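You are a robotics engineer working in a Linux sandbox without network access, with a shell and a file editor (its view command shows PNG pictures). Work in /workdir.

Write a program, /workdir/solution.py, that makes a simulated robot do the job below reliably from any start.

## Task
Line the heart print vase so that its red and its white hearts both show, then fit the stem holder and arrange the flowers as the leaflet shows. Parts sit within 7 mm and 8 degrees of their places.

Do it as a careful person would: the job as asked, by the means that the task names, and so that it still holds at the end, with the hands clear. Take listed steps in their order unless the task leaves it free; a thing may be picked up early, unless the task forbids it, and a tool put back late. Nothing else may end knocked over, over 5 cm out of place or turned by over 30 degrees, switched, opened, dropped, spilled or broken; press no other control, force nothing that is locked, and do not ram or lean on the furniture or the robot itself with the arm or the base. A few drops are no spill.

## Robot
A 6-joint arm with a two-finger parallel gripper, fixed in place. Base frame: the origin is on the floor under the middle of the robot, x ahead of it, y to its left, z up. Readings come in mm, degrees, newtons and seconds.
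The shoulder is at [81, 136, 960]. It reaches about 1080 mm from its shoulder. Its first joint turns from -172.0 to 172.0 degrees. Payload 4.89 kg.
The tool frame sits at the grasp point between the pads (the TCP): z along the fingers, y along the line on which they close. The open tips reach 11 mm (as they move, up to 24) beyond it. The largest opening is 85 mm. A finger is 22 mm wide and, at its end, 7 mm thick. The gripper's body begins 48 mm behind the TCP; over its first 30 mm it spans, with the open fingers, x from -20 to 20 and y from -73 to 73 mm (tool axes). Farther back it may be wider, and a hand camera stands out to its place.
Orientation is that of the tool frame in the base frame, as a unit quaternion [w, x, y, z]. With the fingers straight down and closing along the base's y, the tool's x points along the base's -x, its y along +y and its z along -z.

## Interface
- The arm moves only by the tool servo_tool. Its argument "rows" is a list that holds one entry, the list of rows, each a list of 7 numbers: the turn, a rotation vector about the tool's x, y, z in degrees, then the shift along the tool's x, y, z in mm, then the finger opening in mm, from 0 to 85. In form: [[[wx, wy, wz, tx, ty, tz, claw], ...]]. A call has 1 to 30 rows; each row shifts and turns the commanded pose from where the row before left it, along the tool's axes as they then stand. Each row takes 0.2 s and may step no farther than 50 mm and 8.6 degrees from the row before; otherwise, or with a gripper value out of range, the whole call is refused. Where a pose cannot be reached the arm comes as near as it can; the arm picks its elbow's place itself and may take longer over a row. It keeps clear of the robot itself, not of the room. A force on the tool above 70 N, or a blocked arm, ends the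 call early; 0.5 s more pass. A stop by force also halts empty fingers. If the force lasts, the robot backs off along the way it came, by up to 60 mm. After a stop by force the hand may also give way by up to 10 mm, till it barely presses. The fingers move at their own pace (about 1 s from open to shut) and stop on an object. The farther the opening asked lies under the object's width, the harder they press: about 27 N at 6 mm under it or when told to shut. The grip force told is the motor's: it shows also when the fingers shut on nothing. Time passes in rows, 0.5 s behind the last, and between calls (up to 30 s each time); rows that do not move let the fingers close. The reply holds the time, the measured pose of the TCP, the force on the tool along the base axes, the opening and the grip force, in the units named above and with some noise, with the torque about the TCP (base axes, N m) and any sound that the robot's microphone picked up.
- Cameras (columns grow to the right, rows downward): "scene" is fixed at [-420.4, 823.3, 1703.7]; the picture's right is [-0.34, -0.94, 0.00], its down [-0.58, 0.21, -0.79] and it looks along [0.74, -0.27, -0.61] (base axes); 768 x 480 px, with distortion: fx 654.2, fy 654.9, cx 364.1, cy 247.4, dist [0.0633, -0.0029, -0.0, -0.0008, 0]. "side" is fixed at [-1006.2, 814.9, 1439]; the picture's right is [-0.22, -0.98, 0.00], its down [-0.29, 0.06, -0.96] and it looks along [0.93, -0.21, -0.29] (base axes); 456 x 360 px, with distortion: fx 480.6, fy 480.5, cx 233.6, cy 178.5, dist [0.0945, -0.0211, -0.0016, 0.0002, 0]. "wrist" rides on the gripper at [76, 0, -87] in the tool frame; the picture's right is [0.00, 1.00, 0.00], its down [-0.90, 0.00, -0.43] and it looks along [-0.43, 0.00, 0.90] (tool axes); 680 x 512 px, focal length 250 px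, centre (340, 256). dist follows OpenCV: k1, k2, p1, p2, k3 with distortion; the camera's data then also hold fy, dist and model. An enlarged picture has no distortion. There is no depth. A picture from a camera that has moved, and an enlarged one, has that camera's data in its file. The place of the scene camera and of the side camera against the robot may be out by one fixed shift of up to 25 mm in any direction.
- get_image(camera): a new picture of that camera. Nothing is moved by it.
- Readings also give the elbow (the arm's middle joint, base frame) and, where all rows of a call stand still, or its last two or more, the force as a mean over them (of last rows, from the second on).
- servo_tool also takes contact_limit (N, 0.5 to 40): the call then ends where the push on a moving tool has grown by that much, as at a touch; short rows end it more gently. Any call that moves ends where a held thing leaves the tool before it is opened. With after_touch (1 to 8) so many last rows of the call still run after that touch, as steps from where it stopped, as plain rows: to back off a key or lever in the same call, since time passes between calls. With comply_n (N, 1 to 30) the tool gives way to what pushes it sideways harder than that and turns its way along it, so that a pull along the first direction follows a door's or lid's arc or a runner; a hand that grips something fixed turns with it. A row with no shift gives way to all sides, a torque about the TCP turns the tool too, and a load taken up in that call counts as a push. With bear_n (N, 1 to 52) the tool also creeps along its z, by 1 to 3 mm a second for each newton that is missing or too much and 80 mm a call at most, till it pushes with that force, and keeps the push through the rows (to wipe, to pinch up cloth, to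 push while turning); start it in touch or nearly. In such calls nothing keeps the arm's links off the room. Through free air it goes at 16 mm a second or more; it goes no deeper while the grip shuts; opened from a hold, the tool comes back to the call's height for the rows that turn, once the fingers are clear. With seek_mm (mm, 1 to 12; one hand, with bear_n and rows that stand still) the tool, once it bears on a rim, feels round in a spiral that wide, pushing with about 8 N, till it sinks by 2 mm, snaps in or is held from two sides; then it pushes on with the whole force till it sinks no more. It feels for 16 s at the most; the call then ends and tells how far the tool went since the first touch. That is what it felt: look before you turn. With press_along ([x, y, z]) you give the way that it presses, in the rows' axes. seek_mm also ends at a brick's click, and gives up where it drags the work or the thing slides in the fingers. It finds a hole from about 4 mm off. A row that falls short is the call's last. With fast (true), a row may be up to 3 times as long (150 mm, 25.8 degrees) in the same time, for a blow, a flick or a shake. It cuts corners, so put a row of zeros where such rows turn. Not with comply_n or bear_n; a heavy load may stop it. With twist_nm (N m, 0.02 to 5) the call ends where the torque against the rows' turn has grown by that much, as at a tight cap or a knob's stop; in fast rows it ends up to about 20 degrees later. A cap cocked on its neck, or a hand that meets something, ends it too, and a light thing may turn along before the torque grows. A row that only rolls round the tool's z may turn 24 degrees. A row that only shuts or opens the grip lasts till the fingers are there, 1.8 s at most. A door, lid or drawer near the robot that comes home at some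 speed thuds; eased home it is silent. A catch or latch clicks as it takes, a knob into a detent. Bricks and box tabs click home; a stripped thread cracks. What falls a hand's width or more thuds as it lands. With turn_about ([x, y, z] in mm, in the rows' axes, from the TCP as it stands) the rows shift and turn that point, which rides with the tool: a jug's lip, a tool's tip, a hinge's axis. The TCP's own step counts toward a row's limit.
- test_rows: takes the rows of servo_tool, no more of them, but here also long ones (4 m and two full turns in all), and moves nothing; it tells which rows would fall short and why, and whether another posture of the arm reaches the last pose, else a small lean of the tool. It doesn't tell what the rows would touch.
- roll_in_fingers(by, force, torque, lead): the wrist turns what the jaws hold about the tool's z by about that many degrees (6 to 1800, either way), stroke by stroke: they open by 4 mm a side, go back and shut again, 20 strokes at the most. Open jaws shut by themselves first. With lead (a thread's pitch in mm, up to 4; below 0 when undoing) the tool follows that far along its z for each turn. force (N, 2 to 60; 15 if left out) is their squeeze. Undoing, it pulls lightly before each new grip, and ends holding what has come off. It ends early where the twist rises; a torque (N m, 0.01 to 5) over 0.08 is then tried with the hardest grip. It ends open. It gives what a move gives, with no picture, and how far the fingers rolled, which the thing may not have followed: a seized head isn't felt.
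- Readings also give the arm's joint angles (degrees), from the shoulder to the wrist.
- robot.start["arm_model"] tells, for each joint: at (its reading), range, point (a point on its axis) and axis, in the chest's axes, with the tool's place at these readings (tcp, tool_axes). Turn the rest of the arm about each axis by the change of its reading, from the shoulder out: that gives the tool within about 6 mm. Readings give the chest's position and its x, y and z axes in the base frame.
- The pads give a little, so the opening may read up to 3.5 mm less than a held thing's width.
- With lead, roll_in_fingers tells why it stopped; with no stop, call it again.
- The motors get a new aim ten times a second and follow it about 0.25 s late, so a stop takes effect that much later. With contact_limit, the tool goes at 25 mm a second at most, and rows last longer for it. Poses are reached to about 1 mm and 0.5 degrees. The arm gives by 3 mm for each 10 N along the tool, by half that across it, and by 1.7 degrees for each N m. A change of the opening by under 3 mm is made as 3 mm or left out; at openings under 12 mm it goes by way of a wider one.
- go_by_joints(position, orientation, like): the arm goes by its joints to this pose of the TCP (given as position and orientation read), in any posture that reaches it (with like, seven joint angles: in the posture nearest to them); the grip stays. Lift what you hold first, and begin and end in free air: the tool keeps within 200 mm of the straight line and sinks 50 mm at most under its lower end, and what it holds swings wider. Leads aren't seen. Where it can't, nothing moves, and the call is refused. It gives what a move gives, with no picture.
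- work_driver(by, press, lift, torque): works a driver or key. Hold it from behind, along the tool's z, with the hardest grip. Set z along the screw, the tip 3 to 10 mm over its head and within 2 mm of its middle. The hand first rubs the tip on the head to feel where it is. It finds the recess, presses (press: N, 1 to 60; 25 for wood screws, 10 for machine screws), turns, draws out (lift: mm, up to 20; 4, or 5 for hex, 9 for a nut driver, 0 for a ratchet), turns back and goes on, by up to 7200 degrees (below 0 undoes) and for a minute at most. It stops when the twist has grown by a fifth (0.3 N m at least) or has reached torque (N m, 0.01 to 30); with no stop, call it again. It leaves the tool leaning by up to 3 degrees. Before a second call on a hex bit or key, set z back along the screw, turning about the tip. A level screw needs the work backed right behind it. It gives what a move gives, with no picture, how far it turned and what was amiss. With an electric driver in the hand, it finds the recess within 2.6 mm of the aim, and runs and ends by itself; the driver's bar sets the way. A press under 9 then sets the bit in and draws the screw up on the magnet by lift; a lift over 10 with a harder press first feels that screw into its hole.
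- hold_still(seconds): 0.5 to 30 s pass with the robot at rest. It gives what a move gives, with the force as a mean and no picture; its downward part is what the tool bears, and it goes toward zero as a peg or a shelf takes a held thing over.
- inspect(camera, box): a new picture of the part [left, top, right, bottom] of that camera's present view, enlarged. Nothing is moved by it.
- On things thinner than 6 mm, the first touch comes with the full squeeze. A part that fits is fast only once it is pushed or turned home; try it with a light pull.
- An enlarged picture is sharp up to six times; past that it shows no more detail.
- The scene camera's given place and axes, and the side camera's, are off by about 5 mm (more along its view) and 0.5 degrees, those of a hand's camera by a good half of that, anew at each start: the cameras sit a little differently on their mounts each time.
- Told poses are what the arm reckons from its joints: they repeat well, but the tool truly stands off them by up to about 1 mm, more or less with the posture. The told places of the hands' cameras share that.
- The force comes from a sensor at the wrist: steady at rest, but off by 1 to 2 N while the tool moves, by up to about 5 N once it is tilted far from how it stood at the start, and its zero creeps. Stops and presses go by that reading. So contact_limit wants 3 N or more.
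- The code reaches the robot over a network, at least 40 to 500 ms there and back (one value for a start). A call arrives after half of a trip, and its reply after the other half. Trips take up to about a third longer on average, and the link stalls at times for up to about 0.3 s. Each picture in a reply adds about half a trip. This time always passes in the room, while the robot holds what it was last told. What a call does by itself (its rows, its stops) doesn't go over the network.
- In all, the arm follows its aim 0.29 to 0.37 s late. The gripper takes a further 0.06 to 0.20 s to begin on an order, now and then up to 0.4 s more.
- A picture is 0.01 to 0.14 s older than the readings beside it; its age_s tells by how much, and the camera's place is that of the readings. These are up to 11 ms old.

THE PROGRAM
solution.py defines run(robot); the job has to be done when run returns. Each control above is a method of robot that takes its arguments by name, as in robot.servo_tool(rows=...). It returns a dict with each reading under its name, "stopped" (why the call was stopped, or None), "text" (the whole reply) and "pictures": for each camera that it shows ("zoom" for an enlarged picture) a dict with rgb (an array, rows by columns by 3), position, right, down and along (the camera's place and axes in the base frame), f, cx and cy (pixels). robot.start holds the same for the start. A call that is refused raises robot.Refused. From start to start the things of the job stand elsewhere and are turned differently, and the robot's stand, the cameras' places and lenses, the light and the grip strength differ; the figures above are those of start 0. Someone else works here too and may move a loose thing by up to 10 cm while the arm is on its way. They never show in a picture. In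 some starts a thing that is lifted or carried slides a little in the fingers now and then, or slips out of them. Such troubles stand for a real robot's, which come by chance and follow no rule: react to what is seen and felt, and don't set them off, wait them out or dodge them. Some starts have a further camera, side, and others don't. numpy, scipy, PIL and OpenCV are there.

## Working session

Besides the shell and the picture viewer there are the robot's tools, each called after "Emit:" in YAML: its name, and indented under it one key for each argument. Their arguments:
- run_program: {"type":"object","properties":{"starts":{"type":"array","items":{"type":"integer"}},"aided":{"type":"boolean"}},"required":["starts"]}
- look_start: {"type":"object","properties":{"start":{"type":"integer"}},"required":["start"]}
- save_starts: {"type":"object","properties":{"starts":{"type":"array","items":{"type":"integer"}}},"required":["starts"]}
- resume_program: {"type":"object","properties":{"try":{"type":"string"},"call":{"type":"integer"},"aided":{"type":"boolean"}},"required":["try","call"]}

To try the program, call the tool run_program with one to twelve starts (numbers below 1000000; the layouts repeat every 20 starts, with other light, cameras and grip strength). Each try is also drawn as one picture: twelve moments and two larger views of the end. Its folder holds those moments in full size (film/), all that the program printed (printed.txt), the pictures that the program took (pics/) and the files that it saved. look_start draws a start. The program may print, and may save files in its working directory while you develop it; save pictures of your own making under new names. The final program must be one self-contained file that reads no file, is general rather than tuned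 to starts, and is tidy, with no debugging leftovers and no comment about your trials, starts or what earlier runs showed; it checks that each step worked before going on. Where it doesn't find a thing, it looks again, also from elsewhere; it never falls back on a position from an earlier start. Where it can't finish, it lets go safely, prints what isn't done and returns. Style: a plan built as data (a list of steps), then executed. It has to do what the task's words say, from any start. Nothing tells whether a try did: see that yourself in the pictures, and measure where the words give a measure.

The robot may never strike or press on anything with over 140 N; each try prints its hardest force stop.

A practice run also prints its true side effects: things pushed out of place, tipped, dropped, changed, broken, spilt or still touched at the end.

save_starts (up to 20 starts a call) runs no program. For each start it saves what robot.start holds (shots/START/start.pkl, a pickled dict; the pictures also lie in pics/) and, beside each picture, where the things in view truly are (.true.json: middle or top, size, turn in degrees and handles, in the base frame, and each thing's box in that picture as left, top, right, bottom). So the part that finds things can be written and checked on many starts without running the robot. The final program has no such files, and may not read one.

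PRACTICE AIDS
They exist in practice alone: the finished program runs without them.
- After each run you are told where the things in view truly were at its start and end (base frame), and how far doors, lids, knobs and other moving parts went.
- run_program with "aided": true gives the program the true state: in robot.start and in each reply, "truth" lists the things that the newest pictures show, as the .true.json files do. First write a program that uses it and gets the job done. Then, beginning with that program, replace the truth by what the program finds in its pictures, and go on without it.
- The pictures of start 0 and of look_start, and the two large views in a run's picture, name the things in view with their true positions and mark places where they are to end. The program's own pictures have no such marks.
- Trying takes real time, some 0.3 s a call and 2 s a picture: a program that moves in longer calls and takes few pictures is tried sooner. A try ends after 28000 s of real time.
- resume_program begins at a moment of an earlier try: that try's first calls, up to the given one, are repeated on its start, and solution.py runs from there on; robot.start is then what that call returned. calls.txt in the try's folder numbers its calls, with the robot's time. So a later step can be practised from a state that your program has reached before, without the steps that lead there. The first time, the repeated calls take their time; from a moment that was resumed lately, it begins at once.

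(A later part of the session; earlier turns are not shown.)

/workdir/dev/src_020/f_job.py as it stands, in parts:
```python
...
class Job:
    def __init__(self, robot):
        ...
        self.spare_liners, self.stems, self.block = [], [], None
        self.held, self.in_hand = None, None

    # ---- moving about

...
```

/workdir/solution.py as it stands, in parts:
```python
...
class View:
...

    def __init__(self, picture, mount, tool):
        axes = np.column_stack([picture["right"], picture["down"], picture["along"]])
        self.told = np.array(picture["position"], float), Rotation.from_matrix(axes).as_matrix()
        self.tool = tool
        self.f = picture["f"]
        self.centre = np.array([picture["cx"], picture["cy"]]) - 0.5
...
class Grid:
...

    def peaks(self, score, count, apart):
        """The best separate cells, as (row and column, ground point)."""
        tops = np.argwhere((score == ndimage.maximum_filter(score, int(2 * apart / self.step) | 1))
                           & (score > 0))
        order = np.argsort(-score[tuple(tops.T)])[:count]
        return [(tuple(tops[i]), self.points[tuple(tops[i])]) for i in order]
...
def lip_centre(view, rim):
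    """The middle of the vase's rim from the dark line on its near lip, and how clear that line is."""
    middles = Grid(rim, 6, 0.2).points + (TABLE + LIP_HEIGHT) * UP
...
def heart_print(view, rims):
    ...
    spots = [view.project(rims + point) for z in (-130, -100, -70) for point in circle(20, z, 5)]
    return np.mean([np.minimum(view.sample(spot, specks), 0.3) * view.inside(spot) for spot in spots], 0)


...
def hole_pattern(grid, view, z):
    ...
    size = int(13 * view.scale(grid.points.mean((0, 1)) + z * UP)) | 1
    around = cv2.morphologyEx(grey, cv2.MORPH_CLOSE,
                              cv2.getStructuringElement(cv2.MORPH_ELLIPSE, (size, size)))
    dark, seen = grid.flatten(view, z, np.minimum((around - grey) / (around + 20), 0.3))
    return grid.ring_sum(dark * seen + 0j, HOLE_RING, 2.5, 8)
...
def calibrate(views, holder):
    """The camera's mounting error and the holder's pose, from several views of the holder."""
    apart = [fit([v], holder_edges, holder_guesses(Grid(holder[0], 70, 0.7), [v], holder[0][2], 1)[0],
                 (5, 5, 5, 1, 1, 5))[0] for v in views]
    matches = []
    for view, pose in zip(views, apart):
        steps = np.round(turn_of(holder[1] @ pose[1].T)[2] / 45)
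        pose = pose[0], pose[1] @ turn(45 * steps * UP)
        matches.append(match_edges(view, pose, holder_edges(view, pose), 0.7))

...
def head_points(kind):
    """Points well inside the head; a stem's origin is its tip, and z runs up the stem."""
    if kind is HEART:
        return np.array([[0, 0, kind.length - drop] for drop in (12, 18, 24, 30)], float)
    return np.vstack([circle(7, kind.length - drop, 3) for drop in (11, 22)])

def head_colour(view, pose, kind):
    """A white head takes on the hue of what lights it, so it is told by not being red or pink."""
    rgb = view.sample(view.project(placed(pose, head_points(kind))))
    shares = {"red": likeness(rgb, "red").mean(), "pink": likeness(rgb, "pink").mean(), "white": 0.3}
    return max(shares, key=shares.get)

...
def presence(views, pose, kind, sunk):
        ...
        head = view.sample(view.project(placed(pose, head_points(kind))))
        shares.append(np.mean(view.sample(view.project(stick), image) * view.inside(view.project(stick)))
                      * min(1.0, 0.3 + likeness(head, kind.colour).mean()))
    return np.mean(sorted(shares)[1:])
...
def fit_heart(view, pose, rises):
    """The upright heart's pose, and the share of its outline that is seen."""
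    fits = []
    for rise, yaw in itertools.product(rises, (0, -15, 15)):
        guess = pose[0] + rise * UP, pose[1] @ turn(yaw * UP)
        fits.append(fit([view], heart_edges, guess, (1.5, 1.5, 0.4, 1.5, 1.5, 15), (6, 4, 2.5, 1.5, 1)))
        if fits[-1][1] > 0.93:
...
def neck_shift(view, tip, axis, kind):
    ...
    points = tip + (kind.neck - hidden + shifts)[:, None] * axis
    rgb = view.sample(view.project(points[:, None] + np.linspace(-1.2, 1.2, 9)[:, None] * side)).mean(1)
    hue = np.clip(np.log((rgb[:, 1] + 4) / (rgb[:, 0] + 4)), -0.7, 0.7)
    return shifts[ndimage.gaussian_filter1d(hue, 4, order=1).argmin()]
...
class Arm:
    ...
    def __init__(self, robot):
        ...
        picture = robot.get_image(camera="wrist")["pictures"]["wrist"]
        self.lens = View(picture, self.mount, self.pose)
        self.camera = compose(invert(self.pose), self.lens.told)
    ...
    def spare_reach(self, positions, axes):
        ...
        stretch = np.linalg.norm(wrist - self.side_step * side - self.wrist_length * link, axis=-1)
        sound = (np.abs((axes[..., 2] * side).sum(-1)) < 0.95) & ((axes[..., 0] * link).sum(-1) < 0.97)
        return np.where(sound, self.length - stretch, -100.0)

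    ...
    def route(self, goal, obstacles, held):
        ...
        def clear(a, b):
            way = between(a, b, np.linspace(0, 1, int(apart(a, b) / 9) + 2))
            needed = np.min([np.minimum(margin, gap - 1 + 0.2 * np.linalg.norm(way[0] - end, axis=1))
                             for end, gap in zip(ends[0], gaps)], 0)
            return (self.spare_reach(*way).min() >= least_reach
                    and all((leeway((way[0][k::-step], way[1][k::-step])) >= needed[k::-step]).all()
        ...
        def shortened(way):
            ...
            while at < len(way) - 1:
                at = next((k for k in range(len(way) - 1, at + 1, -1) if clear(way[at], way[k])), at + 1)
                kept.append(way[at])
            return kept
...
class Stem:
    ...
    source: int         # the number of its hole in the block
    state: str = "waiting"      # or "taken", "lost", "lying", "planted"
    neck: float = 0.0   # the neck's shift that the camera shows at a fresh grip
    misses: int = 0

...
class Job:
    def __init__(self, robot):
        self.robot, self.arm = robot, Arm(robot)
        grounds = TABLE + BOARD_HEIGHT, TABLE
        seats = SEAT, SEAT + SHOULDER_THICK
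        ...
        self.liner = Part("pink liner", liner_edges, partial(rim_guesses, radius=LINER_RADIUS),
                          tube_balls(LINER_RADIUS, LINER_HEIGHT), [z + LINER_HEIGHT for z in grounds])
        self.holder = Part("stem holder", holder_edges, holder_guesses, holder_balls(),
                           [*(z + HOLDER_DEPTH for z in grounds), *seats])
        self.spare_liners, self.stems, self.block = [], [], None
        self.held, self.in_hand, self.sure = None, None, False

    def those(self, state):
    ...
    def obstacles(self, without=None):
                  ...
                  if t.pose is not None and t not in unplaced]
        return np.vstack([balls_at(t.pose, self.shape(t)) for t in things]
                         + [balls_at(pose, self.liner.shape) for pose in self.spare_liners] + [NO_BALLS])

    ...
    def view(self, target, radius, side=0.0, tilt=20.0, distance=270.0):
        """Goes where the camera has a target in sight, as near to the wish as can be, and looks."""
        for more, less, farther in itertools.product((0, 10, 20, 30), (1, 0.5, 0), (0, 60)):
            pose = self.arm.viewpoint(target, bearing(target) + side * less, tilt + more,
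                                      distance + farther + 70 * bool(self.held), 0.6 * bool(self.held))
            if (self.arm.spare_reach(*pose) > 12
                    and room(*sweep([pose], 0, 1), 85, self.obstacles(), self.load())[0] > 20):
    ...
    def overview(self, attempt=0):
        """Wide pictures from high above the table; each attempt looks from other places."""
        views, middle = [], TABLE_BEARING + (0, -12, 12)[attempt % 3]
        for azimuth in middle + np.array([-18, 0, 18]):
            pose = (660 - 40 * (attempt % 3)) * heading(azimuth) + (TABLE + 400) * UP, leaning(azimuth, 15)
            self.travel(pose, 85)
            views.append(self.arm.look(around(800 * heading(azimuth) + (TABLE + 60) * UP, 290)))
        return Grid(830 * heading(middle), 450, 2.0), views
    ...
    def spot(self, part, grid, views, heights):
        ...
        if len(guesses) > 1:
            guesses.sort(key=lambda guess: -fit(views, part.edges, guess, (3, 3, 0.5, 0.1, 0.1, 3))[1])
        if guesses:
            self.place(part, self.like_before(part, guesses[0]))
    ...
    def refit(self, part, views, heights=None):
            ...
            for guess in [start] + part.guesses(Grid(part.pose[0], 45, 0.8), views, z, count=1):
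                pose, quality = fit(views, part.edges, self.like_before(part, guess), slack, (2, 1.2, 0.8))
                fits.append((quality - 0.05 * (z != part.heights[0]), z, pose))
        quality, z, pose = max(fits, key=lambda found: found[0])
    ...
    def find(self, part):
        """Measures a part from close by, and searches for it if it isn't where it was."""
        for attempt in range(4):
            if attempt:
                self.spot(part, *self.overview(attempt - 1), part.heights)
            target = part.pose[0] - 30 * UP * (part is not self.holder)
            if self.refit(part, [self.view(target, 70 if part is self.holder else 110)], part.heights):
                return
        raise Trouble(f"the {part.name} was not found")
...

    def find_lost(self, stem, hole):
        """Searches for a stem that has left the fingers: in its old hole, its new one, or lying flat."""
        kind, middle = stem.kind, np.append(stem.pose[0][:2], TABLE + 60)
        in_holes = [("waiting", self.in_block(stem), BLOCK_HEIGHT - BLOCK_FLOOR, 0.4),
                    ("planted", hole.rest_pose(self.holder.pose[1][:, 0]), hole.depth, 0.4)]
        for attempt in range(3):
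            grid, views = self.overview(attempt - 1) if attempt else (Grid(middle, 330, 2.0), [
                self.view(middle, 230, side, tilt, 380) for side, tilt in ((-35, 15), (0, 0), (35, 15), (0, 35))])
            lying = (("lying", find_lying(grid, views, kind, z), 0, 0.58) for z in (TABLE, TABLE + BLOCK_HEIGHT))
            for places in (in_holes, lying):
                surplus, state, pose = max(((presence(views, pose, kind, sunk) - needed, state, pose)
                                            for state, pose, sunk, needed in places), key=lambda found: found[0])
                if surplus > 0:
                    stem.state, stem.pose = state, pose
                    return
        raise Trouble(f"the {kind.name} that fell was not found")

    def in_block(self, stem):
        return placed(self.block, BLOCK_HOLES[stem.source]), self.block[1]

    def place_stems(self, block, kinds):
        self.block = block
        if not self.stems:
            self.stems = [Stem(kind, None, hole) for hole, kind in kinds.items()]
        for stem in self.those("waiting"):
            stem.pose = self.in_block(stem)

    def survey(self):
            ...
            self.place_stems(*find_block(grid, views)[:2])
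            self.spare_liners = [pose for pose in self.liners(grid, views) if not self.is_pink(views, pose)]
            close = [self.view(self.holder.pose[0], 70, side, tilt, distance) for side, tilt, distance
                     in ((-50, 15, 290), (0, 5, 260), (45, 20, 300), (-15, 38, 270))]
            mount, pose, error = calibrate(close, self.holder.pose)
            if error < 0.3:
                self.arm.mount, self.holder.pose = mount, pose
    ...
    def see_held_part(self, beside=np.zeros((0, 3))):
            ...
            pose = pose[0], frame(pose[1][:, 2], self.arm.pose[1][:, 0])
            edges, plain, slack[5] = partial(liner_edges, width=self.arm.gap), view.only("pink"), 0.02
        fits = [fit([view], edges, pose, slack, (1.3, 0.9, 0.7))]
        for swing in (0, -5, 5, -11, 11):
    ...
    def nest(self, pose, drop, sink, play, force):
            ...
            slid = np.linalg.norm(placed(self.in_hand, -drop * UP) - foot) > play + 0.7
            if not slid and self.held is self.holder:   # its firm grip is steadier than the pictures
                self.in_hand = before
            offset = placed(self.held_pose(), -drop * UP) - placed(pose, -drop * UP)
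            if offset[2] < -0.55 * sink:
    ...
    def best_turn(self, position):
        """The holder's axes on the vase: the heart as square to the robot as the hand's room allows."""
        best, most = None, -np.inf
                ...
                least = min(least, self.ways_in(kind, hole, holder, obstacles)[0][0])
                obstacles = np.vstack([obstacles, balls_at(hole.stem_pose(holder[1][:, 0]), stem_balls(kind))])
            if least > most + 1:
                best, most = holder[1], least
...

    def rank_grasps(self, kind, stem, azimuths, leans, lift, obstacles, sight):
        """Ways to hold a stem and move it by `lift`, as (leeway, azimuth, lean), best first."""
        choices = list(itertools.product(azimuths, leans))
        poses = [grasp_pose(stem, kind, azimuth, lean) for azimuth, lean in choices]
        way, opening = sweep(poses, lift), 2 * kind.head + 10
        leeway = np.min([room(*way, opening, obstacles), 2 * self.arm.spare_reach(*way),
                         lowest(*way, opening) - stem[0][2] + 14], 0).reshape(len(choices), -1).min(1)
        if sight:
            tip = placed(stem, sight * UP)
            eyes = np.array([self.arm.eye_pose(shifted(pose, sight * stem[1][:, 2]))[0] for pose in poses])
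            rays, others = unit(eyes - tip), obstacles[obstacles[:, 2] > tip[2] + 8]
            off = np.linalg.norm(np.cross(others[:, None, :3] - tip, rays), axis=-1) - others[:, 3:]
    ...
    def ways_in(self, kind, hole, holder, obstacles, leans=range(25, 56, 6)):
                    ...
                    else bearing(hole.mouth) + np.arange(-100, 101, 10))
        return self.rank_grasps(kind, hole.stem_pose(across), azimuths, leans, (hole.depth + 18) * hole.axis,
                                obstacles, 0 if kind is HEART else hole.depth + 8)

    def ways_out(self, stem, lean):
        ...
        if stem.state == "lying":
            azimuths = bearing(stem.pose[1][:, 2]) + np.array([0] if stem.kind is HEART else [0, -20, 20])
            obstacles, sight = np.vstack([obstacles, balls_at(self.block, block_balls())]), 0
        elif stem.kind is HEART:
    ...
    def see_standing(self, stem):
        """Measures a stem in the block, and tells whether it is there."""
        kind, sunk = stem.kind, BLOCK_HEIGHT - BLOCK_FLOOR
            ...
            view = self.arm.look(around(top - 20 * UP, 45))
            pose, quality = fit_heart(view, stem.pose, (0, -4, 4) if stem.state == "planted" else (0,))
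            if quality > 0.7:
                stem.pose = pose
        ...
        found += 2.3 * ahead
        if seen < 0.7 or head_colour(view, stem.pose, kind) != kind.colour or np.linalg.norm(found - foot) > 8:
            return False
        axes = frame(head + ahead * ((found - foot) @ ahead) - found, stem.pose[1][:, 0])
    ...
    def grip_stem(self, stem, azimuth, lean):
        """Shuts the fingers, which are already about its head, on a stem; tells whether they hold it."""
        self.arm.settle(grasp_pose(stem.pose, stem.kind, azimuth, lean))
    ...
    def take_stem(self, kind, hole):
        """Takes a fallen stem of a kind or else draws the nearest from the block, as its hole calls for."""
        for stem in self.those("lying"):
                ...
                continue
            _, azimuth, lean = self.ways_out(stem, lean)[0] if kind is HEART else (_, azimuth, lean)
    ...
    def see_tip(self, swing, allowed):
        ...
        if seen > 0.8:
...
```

```bash
cd /workdir && grep -n '\.tool\b' src/*.py dev/dbg.py; cat > /tmp/tidy.py <<'E'
import sys; sys.path.insert(0,'dev')
from ed import Ed
b=Ed('b_view')
b.rep("def __init__(self, picture, mount, tool):","def __init__(self, picture, mount):")
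b.rep("        self.tool = tool\n","")
b.rep("def peaks(self, score, count, apart):","def peaks(self, score, count, spacing):")
b.rep("""        tops = np.argwhere((score == ndimage.maximum_filter(score, int(2 * apart / self.step) | 1))
                           & (score > 0))
""","""        highest = ndimage.maximum_filter(score, int(2 * spacing / self.step) | 1)
        tops = np.argwhere((score == highest) & (score > 0))
""")
c=Ed('c_parts')
c.rep('''"""The middle of the vase's rim from the dark line on its near lip, and how clear that line is."""''',
      '''"""The middle of the vase's rim from the dark line on its near lip, and how clear that is."""''')
c.rep("""    return np.mean([np.minimum(view.sample(spot, specks), 0.3) * view.inside(spot) for spot in spots], 0)""",
"""    return np.mean([np.minimum(view.sample(spot, specks), 0.3) * view.inside(spot)
                    for spot in spots], 0)""")
c.rep("""    around = cv2.morphologyEx(grey,""","""    filled = cv2.morphologyEx(grey,""")
c.rep("(around - grey) / (around + 20)","(filled - grey) / (filled + 20)")
c.rep("""    apart = [fit([v], holder_edges, holder_guesses(Grid(holder[0], 70, 0.7), [v], holder[0][2], 1)[0],
                 (5, 5, 5, 1, 1, 5))[0] for v in views]
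    matches = []
    for view, pose in zip(views, apart):
""","""    matches = []
    for view in views:
        guess = holder_guesses(Grid(holder[0], 70, 0.7), [view], holder[0][2], 1)[0]
        pose = fit([view], holder_edges, guess, (5, 5, 5, 1, 1, 5))[0]
""")
d=Ed('d_stems')
d.rep("""    rgb = view.sample(view.project(placed(pose, head_points(kind))))
    shares = {"red": likeness(rgb, "red").mean(), "pink": likeness(rgb, "pink").mean(), "white": 0.3}
""","""    rgb = view.sample(view.project(placed(pose, head_points(kind)))).mean(0)
    brightened = 3 * rgb    # a head may stand in the hand's shadow
    shares = {"red": likeness(brightened, "red"), "pink": likeness(brightened, "pink"), "white": 0.3}
""")
d.rep("""    shares = {"red": likeness(brightened, "red"), "pink": likeness(brightened, "pink"), "white": 0.3}
""","""    shares = {colour: likeness(brightened, colour) for colour in ("red", "pink")} | {"white": 0.3}
""")
d.rep("""        shares.append(np.mean(view.sample(view.project(stick), image) * view.inside(view.project(stick)))
""","""        pixels = view.project(stick)
        shares.append(np.mean(view.sample(pixels, image) * view.inside(pixels))
""")
d.rep("""    fits = []
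    for rise, yaw""","""    fits, slack = [], (1.5, 1.5, 0.4, 1.5, 1.5, 15)
    for rise, yaw""")
d.rep("guess, (1.5, 1.5, 0.4, 1.5, 1.5, 15), (6,","guess, slack, (6,")
d.rep("""    rgb = view.sample(view.project(points[:, None] + np.linspace(-1.2, 1.2, 9)[:, None] * side)).mean(1)
""","""    across = np.linspace(-1.2, 1.2, 9)[:, None] * side
    rgb = view.sample(view.project(points[:, None] + across)).mean(1)
""")
e=Ed('e_arm')
e.rep("View(picture, self.mount, self.pose)","View(picture, self.mount)",2)
e.rep("""        sound = (np.abs((axes[..., 2] * side).sum(-1)) < 0.95) & ((axes[..., 0] * link).sum(-1) < 0.97)
        return np.where(sound, self.length - stretch, -100.0)""",
"""        singular = np.abs((axes[..., 2] * side).sum(-1)) >= 0.95
        folded = (axes[..., 0] * link).sum(-1) >= 0.97
        return np.where(singular | folded, -100.0, self.length - stretch)""")
e.rep("""            needed = np.min([np.minimum(margin, gap - 1 + 0.2 * np.linalg.norm(way[0] - end, axis=1))
                             for end, gap in zip(ends[0], gaps)], 0)
""","""            needed = np.min([gap - 1 + 0.2 * np.linalg.norm(way[0] - end, axis=1)
                             for end, gap in zip(ends[0], gaps)], 0, initial=margin)
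""")
e.rep("""                at = next((k for k in range(len(way) - 1, at + 1, -1) if clear(way[at], way[k])), at + 1)
""","""                farthest_first = range(len(way) - 1, at + 1, -1)
                at = next((k for k in farthest_first if clear(way[at], way[k])), at + 1)
""")
f=Ed('f_job')
f.rep('''    state: str = "waiting"      # or "taken", "lost", "lying", "planted"
    neck: float = 0.0   # the neck's shift that the camera shows at a fresh grip
''','''    state: str = "waiting"  # or "taken", "lost", "lying", "planted"
    neck: float = 0.0   # the neck's shift that the camera shows at a fresh grip
''')
f.rep("""        self.robot, self.arm = robot, Arm(robot)
""","""        self.arm = Arm(robot)
        # A picture that shows nothing of what is sought can make the sums on it fail, too.
        self.faults = Trouble, robot.Refused, ValueError, LookupError, cv2.error
""")
f.rep("""                          tube_balls(LINER_RADIUS, LINER_HEIGHT), [z + LINER_HEIGHT for z in grounds])""",
"""                          tube_balls(LINER_RADIUS, LINER_HEIGHT),
                          [z + LINER_HEIGHT for z in grounds])""")
f.rep("""        self.held, self.in_hand, self.sure = None, None, False
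""","""        self.held, self.in_hand = None, None
        self.sure = False   # whether the held stem's pose in the hand has just been confirmed
""")
f.rep("""        return np.vstack([balls_at(t.pose, self.shape(t)) for t in things]
                         + [balls_at(pose, self.liner.shape) for pose in self.spare_liners] + [NO_BALLS])""",
"""        return np.vstack([NO_BALLS, *(balls_at(t.pose, self.shape(t)) for t in things),
                          *(balls_at(pose, self.liner.shape) for pose in self.spare_liners)])""")
f.rep("""        for more, less, farther in itertools.product((0, 10, 20, 30), (1, 0.5, 0), (0, 60)):
            pose = self.arm.viewpoint(target, bearing(target) + side * less, tilt + more,
                                      distance + farther + 70 * bool(self.held), 0.6 * bool(self.held))
""","""        back, aside = (70, 0.6) if self.held else (0, 0)
        for more, less, farther in itertools.product((0, 10, 20, 30), (1, 0.5, 0), (0, 60)):
            pose = self.arm.viewpoint(target, bearing(target) + side * less, tilt + more,
                                      distance + back + farther, aside)
""")
f.rep("""        views, middle = [], TABLE_BEARING + (0, -12, 12)[attempt % 3]
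        for azimuth in middle + np.array([-18, 0, 18]):
            pose = (660 - 40 * (attempt % 3)) * heading(azimuth) + (TABLE + 400) * UP, leaning(azimuth, 15)
            self.travel(pose, 85)
""","""        aside, out = ((0, 660), (-12, 620), (12, 580))[attempt % 3]
        views, middle = [], TABLE_BEARING + aside
        for azimuth in middle + np.array([-18, 0, 18]):
            self.travel((out * heading(azimuth) + (TABLE + 400) * UP, leaning(azimuth, 15)), 85)
""")
f.rep("""            guesses.sort(key=lambda guess: -fit(views, part.edges, guess, (3, 3, 0.5, 0.1, 0.1, 3))[1])
""","""            slack = (3, 3, 0.5, 0.1, 0.1, 3)
            guesses.sort(key=lambda guess: -fit(views, part.edges, guess, slack)[1])
""")
f.rep("""                pose, quality = fit(views, part.edges, self.like_before(part, guess), slack, (2, 1.2, 0.8))
""","""                guess = self.like_before(part, guess)
                pose, quality = fit(views, part.edges, guess, slack, (2, 1.2, 0.8))
""")
f.rep("""        for attempt in range(4):
            if attempt:
                self.spot(part, *self.overview(attempt - 1), part.heights)
            target = part.pose[0] - 30 * UP * (part is not self.holder)
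            if self.refit(part, [self.view(target, 70 if part is self.holder else 110)], part.heights):
""","""        below, radius = (0, 70) if part is self.holder else (30, 110)
        for attempt in range(4):
            if attempt:
                self.spot(part, *self.overview(attempt - 1), part.heights)
            if self.refit(part, [self.view(part.pose[0] - below * UP, radius)], part.heights):
""")
f.rep("""        for attempt in range(4):
            guess = find_block(*self.overview(attempt - 1), known, yaws)[0] if attempt else self.block
            middle""","""        guess = self.block
        for attempt in range(4):
            if attempt:
                guess = find_block(*self.overview(attempt - 1), known, yaws)[0]
            middle""")
f.meth('find_lost','''
    def find_lost(self, stem, hole):
        """Searches for a stem that has left the fingers: in its old or new hole, or lying flat."""
        def likeliest(places):
            return max(((presence(views, pose, stem.kind, sunk) - needed, state, pose)
                        for state, pose, sunk, needed in places), key=lambda found: found[0])

        middle = np.append(stem.pose[0][:2], TABLE + 60)
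        in_holes = [("waiting", self.in_block(stem), BLOCK_HEIGHT - BLOCK_FLOOR, 0.4),
                    ("planted", hole.rest_pose(self.holder.pose[1][:, 0]), hole.depth, 0.4)]
        grid = Grid(middle, 330, 2.0)
        views = [self.view(middle, 230, side, tilt, 380)
                 for side, tilt in ((-35, 15), (0, 0), (35, 15), (0, 35))]
        for attempt in range(3):
            if attempt:
                grid, views = self.overview(attempt - 1)
            surplus, state, pose = likeliest(in_holes)
            if surplus <= 0:
                surplus, state, pose = likeliest(
                    ("lying", find_lying(grid, views, stem.kind, ground), 0, 0.58)
                    for ground in (TABLE, TABLE + BLOCK_HEIGHT))
            if surplus > 0:
                stem.state, stem.pose = state, pose
                return
        raise Trouble(f"the {stem.kind.name} that fell was not found")
''')
f.rep("""            self.spare_liners = [pose for pose in self.liners(grid, views) if not self.is_pink(views, pose)]
            close = [self.view(self.holder.pose[0], 70, side, tilt, distance) for side, tilt, distance
                     in ((-50, 15, 290), (0, 5, 260), (45, 20, 300), (-15, 38, 270))]
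""","""            self.spare_liners = [pose for pose in self.liners(grid, views)
                                 if not self.is_pink(views, pose)]
            close = [self.view(self.holder.pose[0], 70, *place)
                     for place in ((-50, 15, 290), (0, 5, 260), (45, 20, 300), (-15, 38, 270))]
""")
f.rep("""            edges, plain, slack[5] = partial(liner_edges, width=self.arm.gap), view.only("pink"), 0.02
""","""            edges, plain = partial(liner_edges, width=self.arm.gap), view.only("pink")
            slack[5] = 0.02
""")
f.rep("""            if not slid and self.held is self.holder:   # its firm grip is steadier than the pictures
                self.in_hand = before
""","""            if not slid and self.held is self.holder:
                self.in_hand = before   # its firm grip is steadier than the pictures
""")
f.rep('''"""The holder's axes on the vase: the heart as square to the robot as the hand's room allows."""''',
      '''"""The holder's axes on the vase: as square to the robot as leaves room for the hand."""''')
f.rep("""                obstacles = np.vstack([obstacles, balls_at(hole.stem_pose(holder[1][:, 0]), stem_balls(kind))])
""","""                planted = balls_at(hole.stem_pose(holder[1][:, 0]), stem_balls(kind))
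                obstacles = np.vstack([obstacles, planted])
""")
f.rep("""                         lowest(*way, opening) - stem[0][2] + 14], 0).reshape(len(choices), -1).min(1)
""","""                         lowest(*way, opening) - stem[0][2] + 14], 0)
        leeway = leeway.reshape(len(choices), -1).min(1)
""")
f.rep("""            tip = placed(stem, sight * UP)
            eyes = np.array([self.arm.eye_pose(shifted(pose, sight * stem[1][:, 2]))[0] for pose in poses])
""","""            tip = placed(stem, sight * UP)
            eyes = np.array([self.arm.eye_pose(shifted(pose, tip - stem[0]))[0] for pose in poses])
""")
f.rep('''        """Ways to hold a stem and move it by `lift`, as (leeway, azimuth, lean), best first."""
''','''        """Ways to hold a stem and move it by `lift`, as (leeway, azimuth, lean), best first.

        With `sight`, the camera has to see the stem's tip once it has risen by so much.
        """
''')
f.rep("""        return self.rank_grasps(kind, hole.stem_pose(across), azimuths, leans, (hole.depth + 18) * hole.axis,
                                obstacles, 0 if kind is HEART else hole.depth + 8)""",
"""        lift, sight = (hole.depth + 18) * hole.axis, 0 if kind is HEART else hole.depth + 8
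        return self.rank_grasps(kind, hole.stem_pose(across), azimuths, leans, lift, obstacles, sight)""".replace("azimuths, leans, lift, obstacles, sight)","azimuths, leans, lift,\n                                obstacles, sight)"))
f.rep("""            azimuths = bearing(stem.pose[1][:, 2]) + np.array([0] if stem.kind is HEART else [0, -20, 20])
""","""            along = bearing(stem.pose[1][:, 2])
            azimuths = [along] if stem.kind is HEART else [along, along - 20, along + 20]
""")
f.rep("""            pose, quality = fit_heart(view, stem.pose, (0, -4, 4) if stem.state == "planted" else (0,))
""","""            rises = (0, -4, 4) if stem.state == "planted" else (0,)
            pose, quality = fit_heart(view, stem.pose, rises)
""")
f.rep('''"""Measures a stem in the block, and tells whether it is there."""''','''"""Measures a stem that stands upright in its hole, and tells whether it is there."""''')
f.rep("""        if seen < 0.7 or head_colour(view, stem.pose, kind) != kind.colour or np.linalg.norm(found - foot) > 8:
""","""        if (seen < 0.7 or np.linalg.norm(found - foot) > 8
                or head_colour(view, stem.pose, kind) != kind.colour):
""")
f.rep('''"""Shuts the fingers, which are already about its head, on a stem; tells whether they hold it."""''',
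      '''"""Shuts the fingers on the head that is between them, and tells whether they hold it."""''')
f.rep('''"""Takes a fallen stem of a kind or else draws the nearest from the block, as its hole calls for."""''',
      '''"""Takes a fallen stem, or else the nearest in the block, in a grasp that suits its hole."""''')
f.rep('''"""Takes a fallen stem, or else the nearest in the block, in a grasp that suits its hole."""''',
      '''"""Takes a fallen stem, or else the nearest in the block, with a grasp to suit its hole."""''')
f.rep("""            _, azimuth, lean = self.ways_out(stem, lean)[0] if kind is HEART else (_, azimuth, lean)
""","""            if kind is HEART:
                _, azimuth, lean = self.ways_out(stem, lean)[0]
""")
f.rep("""        found, seen = self.tip_seen(self.arm.look(np.vstack([around(pose[0], 1.7 * swing), neck])), swing)
""","""        view = self.arm.look(np.vstack([around(pose[0], 1.7 * swing), neck]))
        found, seen = self.tip_seen(view, swing)
""")
f.rep("""            view = self.arm.look(np.vstack([placed(self.holder.pose, circle(FLANGE_RADIUS + 4, 0, 8)),
                                            placed(pose, [(kind.neck + 10) * UP])]))
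""","""            flange = placed(self.holder.pose, circle(FLANGE_RADIUS + 4, 0, 8))
            view = self.arm.look(np.vstack([flange, placed(pose, (kind.neck + 10) * UP)]))
""")
f.rep('''"""Looks whether a stem stands in its hole; red heads tell by themselves, others need the stem."""''',
      '''"""Looks whether a stem stands in its hole; a red head is proof enough by itself."""''')
f.rep("""            self.travel(shifted(grasp_pose(heart.pose, HEART, azimuth, 31), 45 * UP), 2 * HEART.head + 10)
""","""            self.travel(shifted(grasp_pose(heart.pose, HEART, azimuth, lean), 45 * UP), opening)
""")
f.rep("""        wanted = bearing(self.holder.pose[1][:, 0])
""","""        wanted, lean, opening = bearing(self.holder.pose[1][:, 0]), 31, 2 * HEART.head + 10
""")
f.rep("""            self.arm.settle(shifted(grasp_pose(heart.pose, HEART, wanted + 90 + error, 31), 45 * UP))
""","""            azimuth = wanted + 90 + error
            self.arm.settle(shifted(grasp_pose(heart.pose, HEART, azimuth, lean), 45 * UP))
""")
f.rep("self.grip_stem(heart, wanted + 90 + error, 31)","self.grip_stem(heart, azimuth, lean)")
f.rep("self.let_go(2 * HEART.head + 10, 45 * UP)","self.let_go(opening, 45 * UP)")
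f.rep("except (Trouble, job.robot.Refused) as trouble:","except job.faults as trouble:")
f.rep("contextlib.suppress(Trouble, job.robot.Refused)","contextlib.suppress(*job.faults)")
f.rep("contextlib.suppress(Trouble, robot.Refused)","contextlib.suppress(*job.faults)")
E
python3 /tmp/tidy.py; ./build.sh; awk 'length>100{print NR":"length": "$0}' solution.py; grep -n 'self\.robot\|job\.robot' solution.py; python3 -V
```

```text
src/b_view.py:9:        self.tool = tool
1738 lines
745:        self.robot = robot
782:            reply = self.robot.servo_tool(rows=[batch], **options)
841:        picture = self.robot.inspect(camera="wrist", box=box)["pictures"]["zoom"]
Python 3.13.15
```

```bash
cd /workdir && cat > /tmp/unused.py <<'E'
import ast,re,builtins,symtable
s=open('solution.py').read(); t=ast.parse(s)
loads={n.id for n in ast.walk(t) if isinstance(n,ast.Name) and isinstance(n.ctx,ast.Load)}|{n.attr for n in ast.walk(t) if isinstance(n,ast.Attribute) and isinstance(n.ctx,ast.Load)}
defs={n.name for n in ast.walk(t) if isinstance(n,(ast.FunctionDef,ast.ClassDef))}
stores={n.id for n in ast.walk(t) if isinstance(n,ast.Name) and isinstance(n.ctx,ast.Store)}|{n.attr for n in ast.walk(t) if isinstance(n,ast.Attribute) and isinstance(n.ctx,ast.Store)}
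imps={(a.asname or a.name) for n in ast.walk(t) if isinstance(n,(ast.Import,ast.ImportFrom)) for a in n.names}
print('unused',sorted((defs|stores|imps)-loads))
for f in ast.walk(t):
    if isinstance(f,ast.FunctionDef):
        L={n.id for n in ast.walk(f) if isinstance(n,ast.Name) and isinstance(n.ctx,ast.Load)}
        S={n.id for n in ast.walk(f) if isinstance(n,ast.Name) and isinstance(n.ctx,ast.Store)}|{a.arg for a in f.args.args}
        u=S-L-{'_','self'}
        if u: print(f.name,u)
top=symtable.symtable(s,'s','exec'); G={x.get_name() for x in top.get_symbols() if x.is_assigned() or x.is_imported() or x.is_namespace()}
def walk(tb):
    for x in tb.get_symbols():
        if x.is_global() and x.get_name() not in G and not hasattr(builtins,x.get_name()): print('undefined',tb.get_name(),x.get_name())
        if tb.get_type()=='function' and x.is_local() and x.get_name() in G: print('shadows',tb.get_name(),x.get_name())
    for c in tb.get_children(): walk(c)
walk(top)
E
python3 /tmp/unused.py; grep -n 'open(\|pickle\|truth\|print(' solution.py; grep -n '#' solution.py | grep -v -- '----' | cut -c1-130
```

```text
unused ['_', '__init__', 'run']
vase_edges {'view', 'pose'}
shadows frame x
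shadows __init__ x
shadows __init__ y
shadows ring_sum y
shadows ring_sum x
shadows unpack x
shadows residuals x
shadows hand_boxes y
shadows block_balls x
shadows block_balls y
shadows stem_balls x
shadows read x
shadows read y
315:def heart_print(view, rims):
329:    hearts = np.mean([heart_print(v, grid.points + z * UP) for v in views], 0)
1062:            return max(heart_print(v, pose[0][None])[0] for v in views) > 0.07
1724:            print(f"Trying to {name}: {trouble}.")
1736:            print("Not done:", "; ".join(name for name, _, _ in PLAN[number:]))
1738:    print("All done.")
29:# The holder's origin is the middle of its flange's top face.
35:ENGAGED = 9.0   # a stem whose tip is this deep is in its hole
410:    length: float       # from the stem's tip to the top of the head
411:    neck: float         # from the tip to where the head's colour begins
412:    collar: float       # the radius there
413:    head: float         # half the head's width
414:    squeeze: float      # the opening that holds it
415:    hold: float = 12.0  # how far below its top it is held
465:    brightened = 3 * rgb    # a head may stand in the hand's shadow
588:    if kind.stem_colour == "green":     # light from warm surroundings dulls the green
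917:    heights: list       # that its origin has on whatever it may stand on, the likeliest first
925:    source: int         # the number of its hole in the block
926:    state: str = "waiting"  # or "taken", "lost", "lying", "planted"
927:    neck: float = 0.0   # the neck's shift that the camera shows at a fresh grip
976:        # A picture that shows nothing of what is sought can make the sums on it fail, too.
989:        self.sure = False   # whether the held stem's pose in the hand has just been confirmed
1295:                self.in_hand = before   # its firm grip is steadier than the pictures
1330:        near_side = 0.7 * axes[:, 0]    # a touch swings the liner's foot away from the robot
1617:                stem.state = "lost"     # till it has been seen in its hole
1622:            if stem.misses > 1 and abs(depth) < 8:      # the touch shows where the tip is
1703:# The leaflet's view from above: angles run anticlockwise from the heart's long axis.
```

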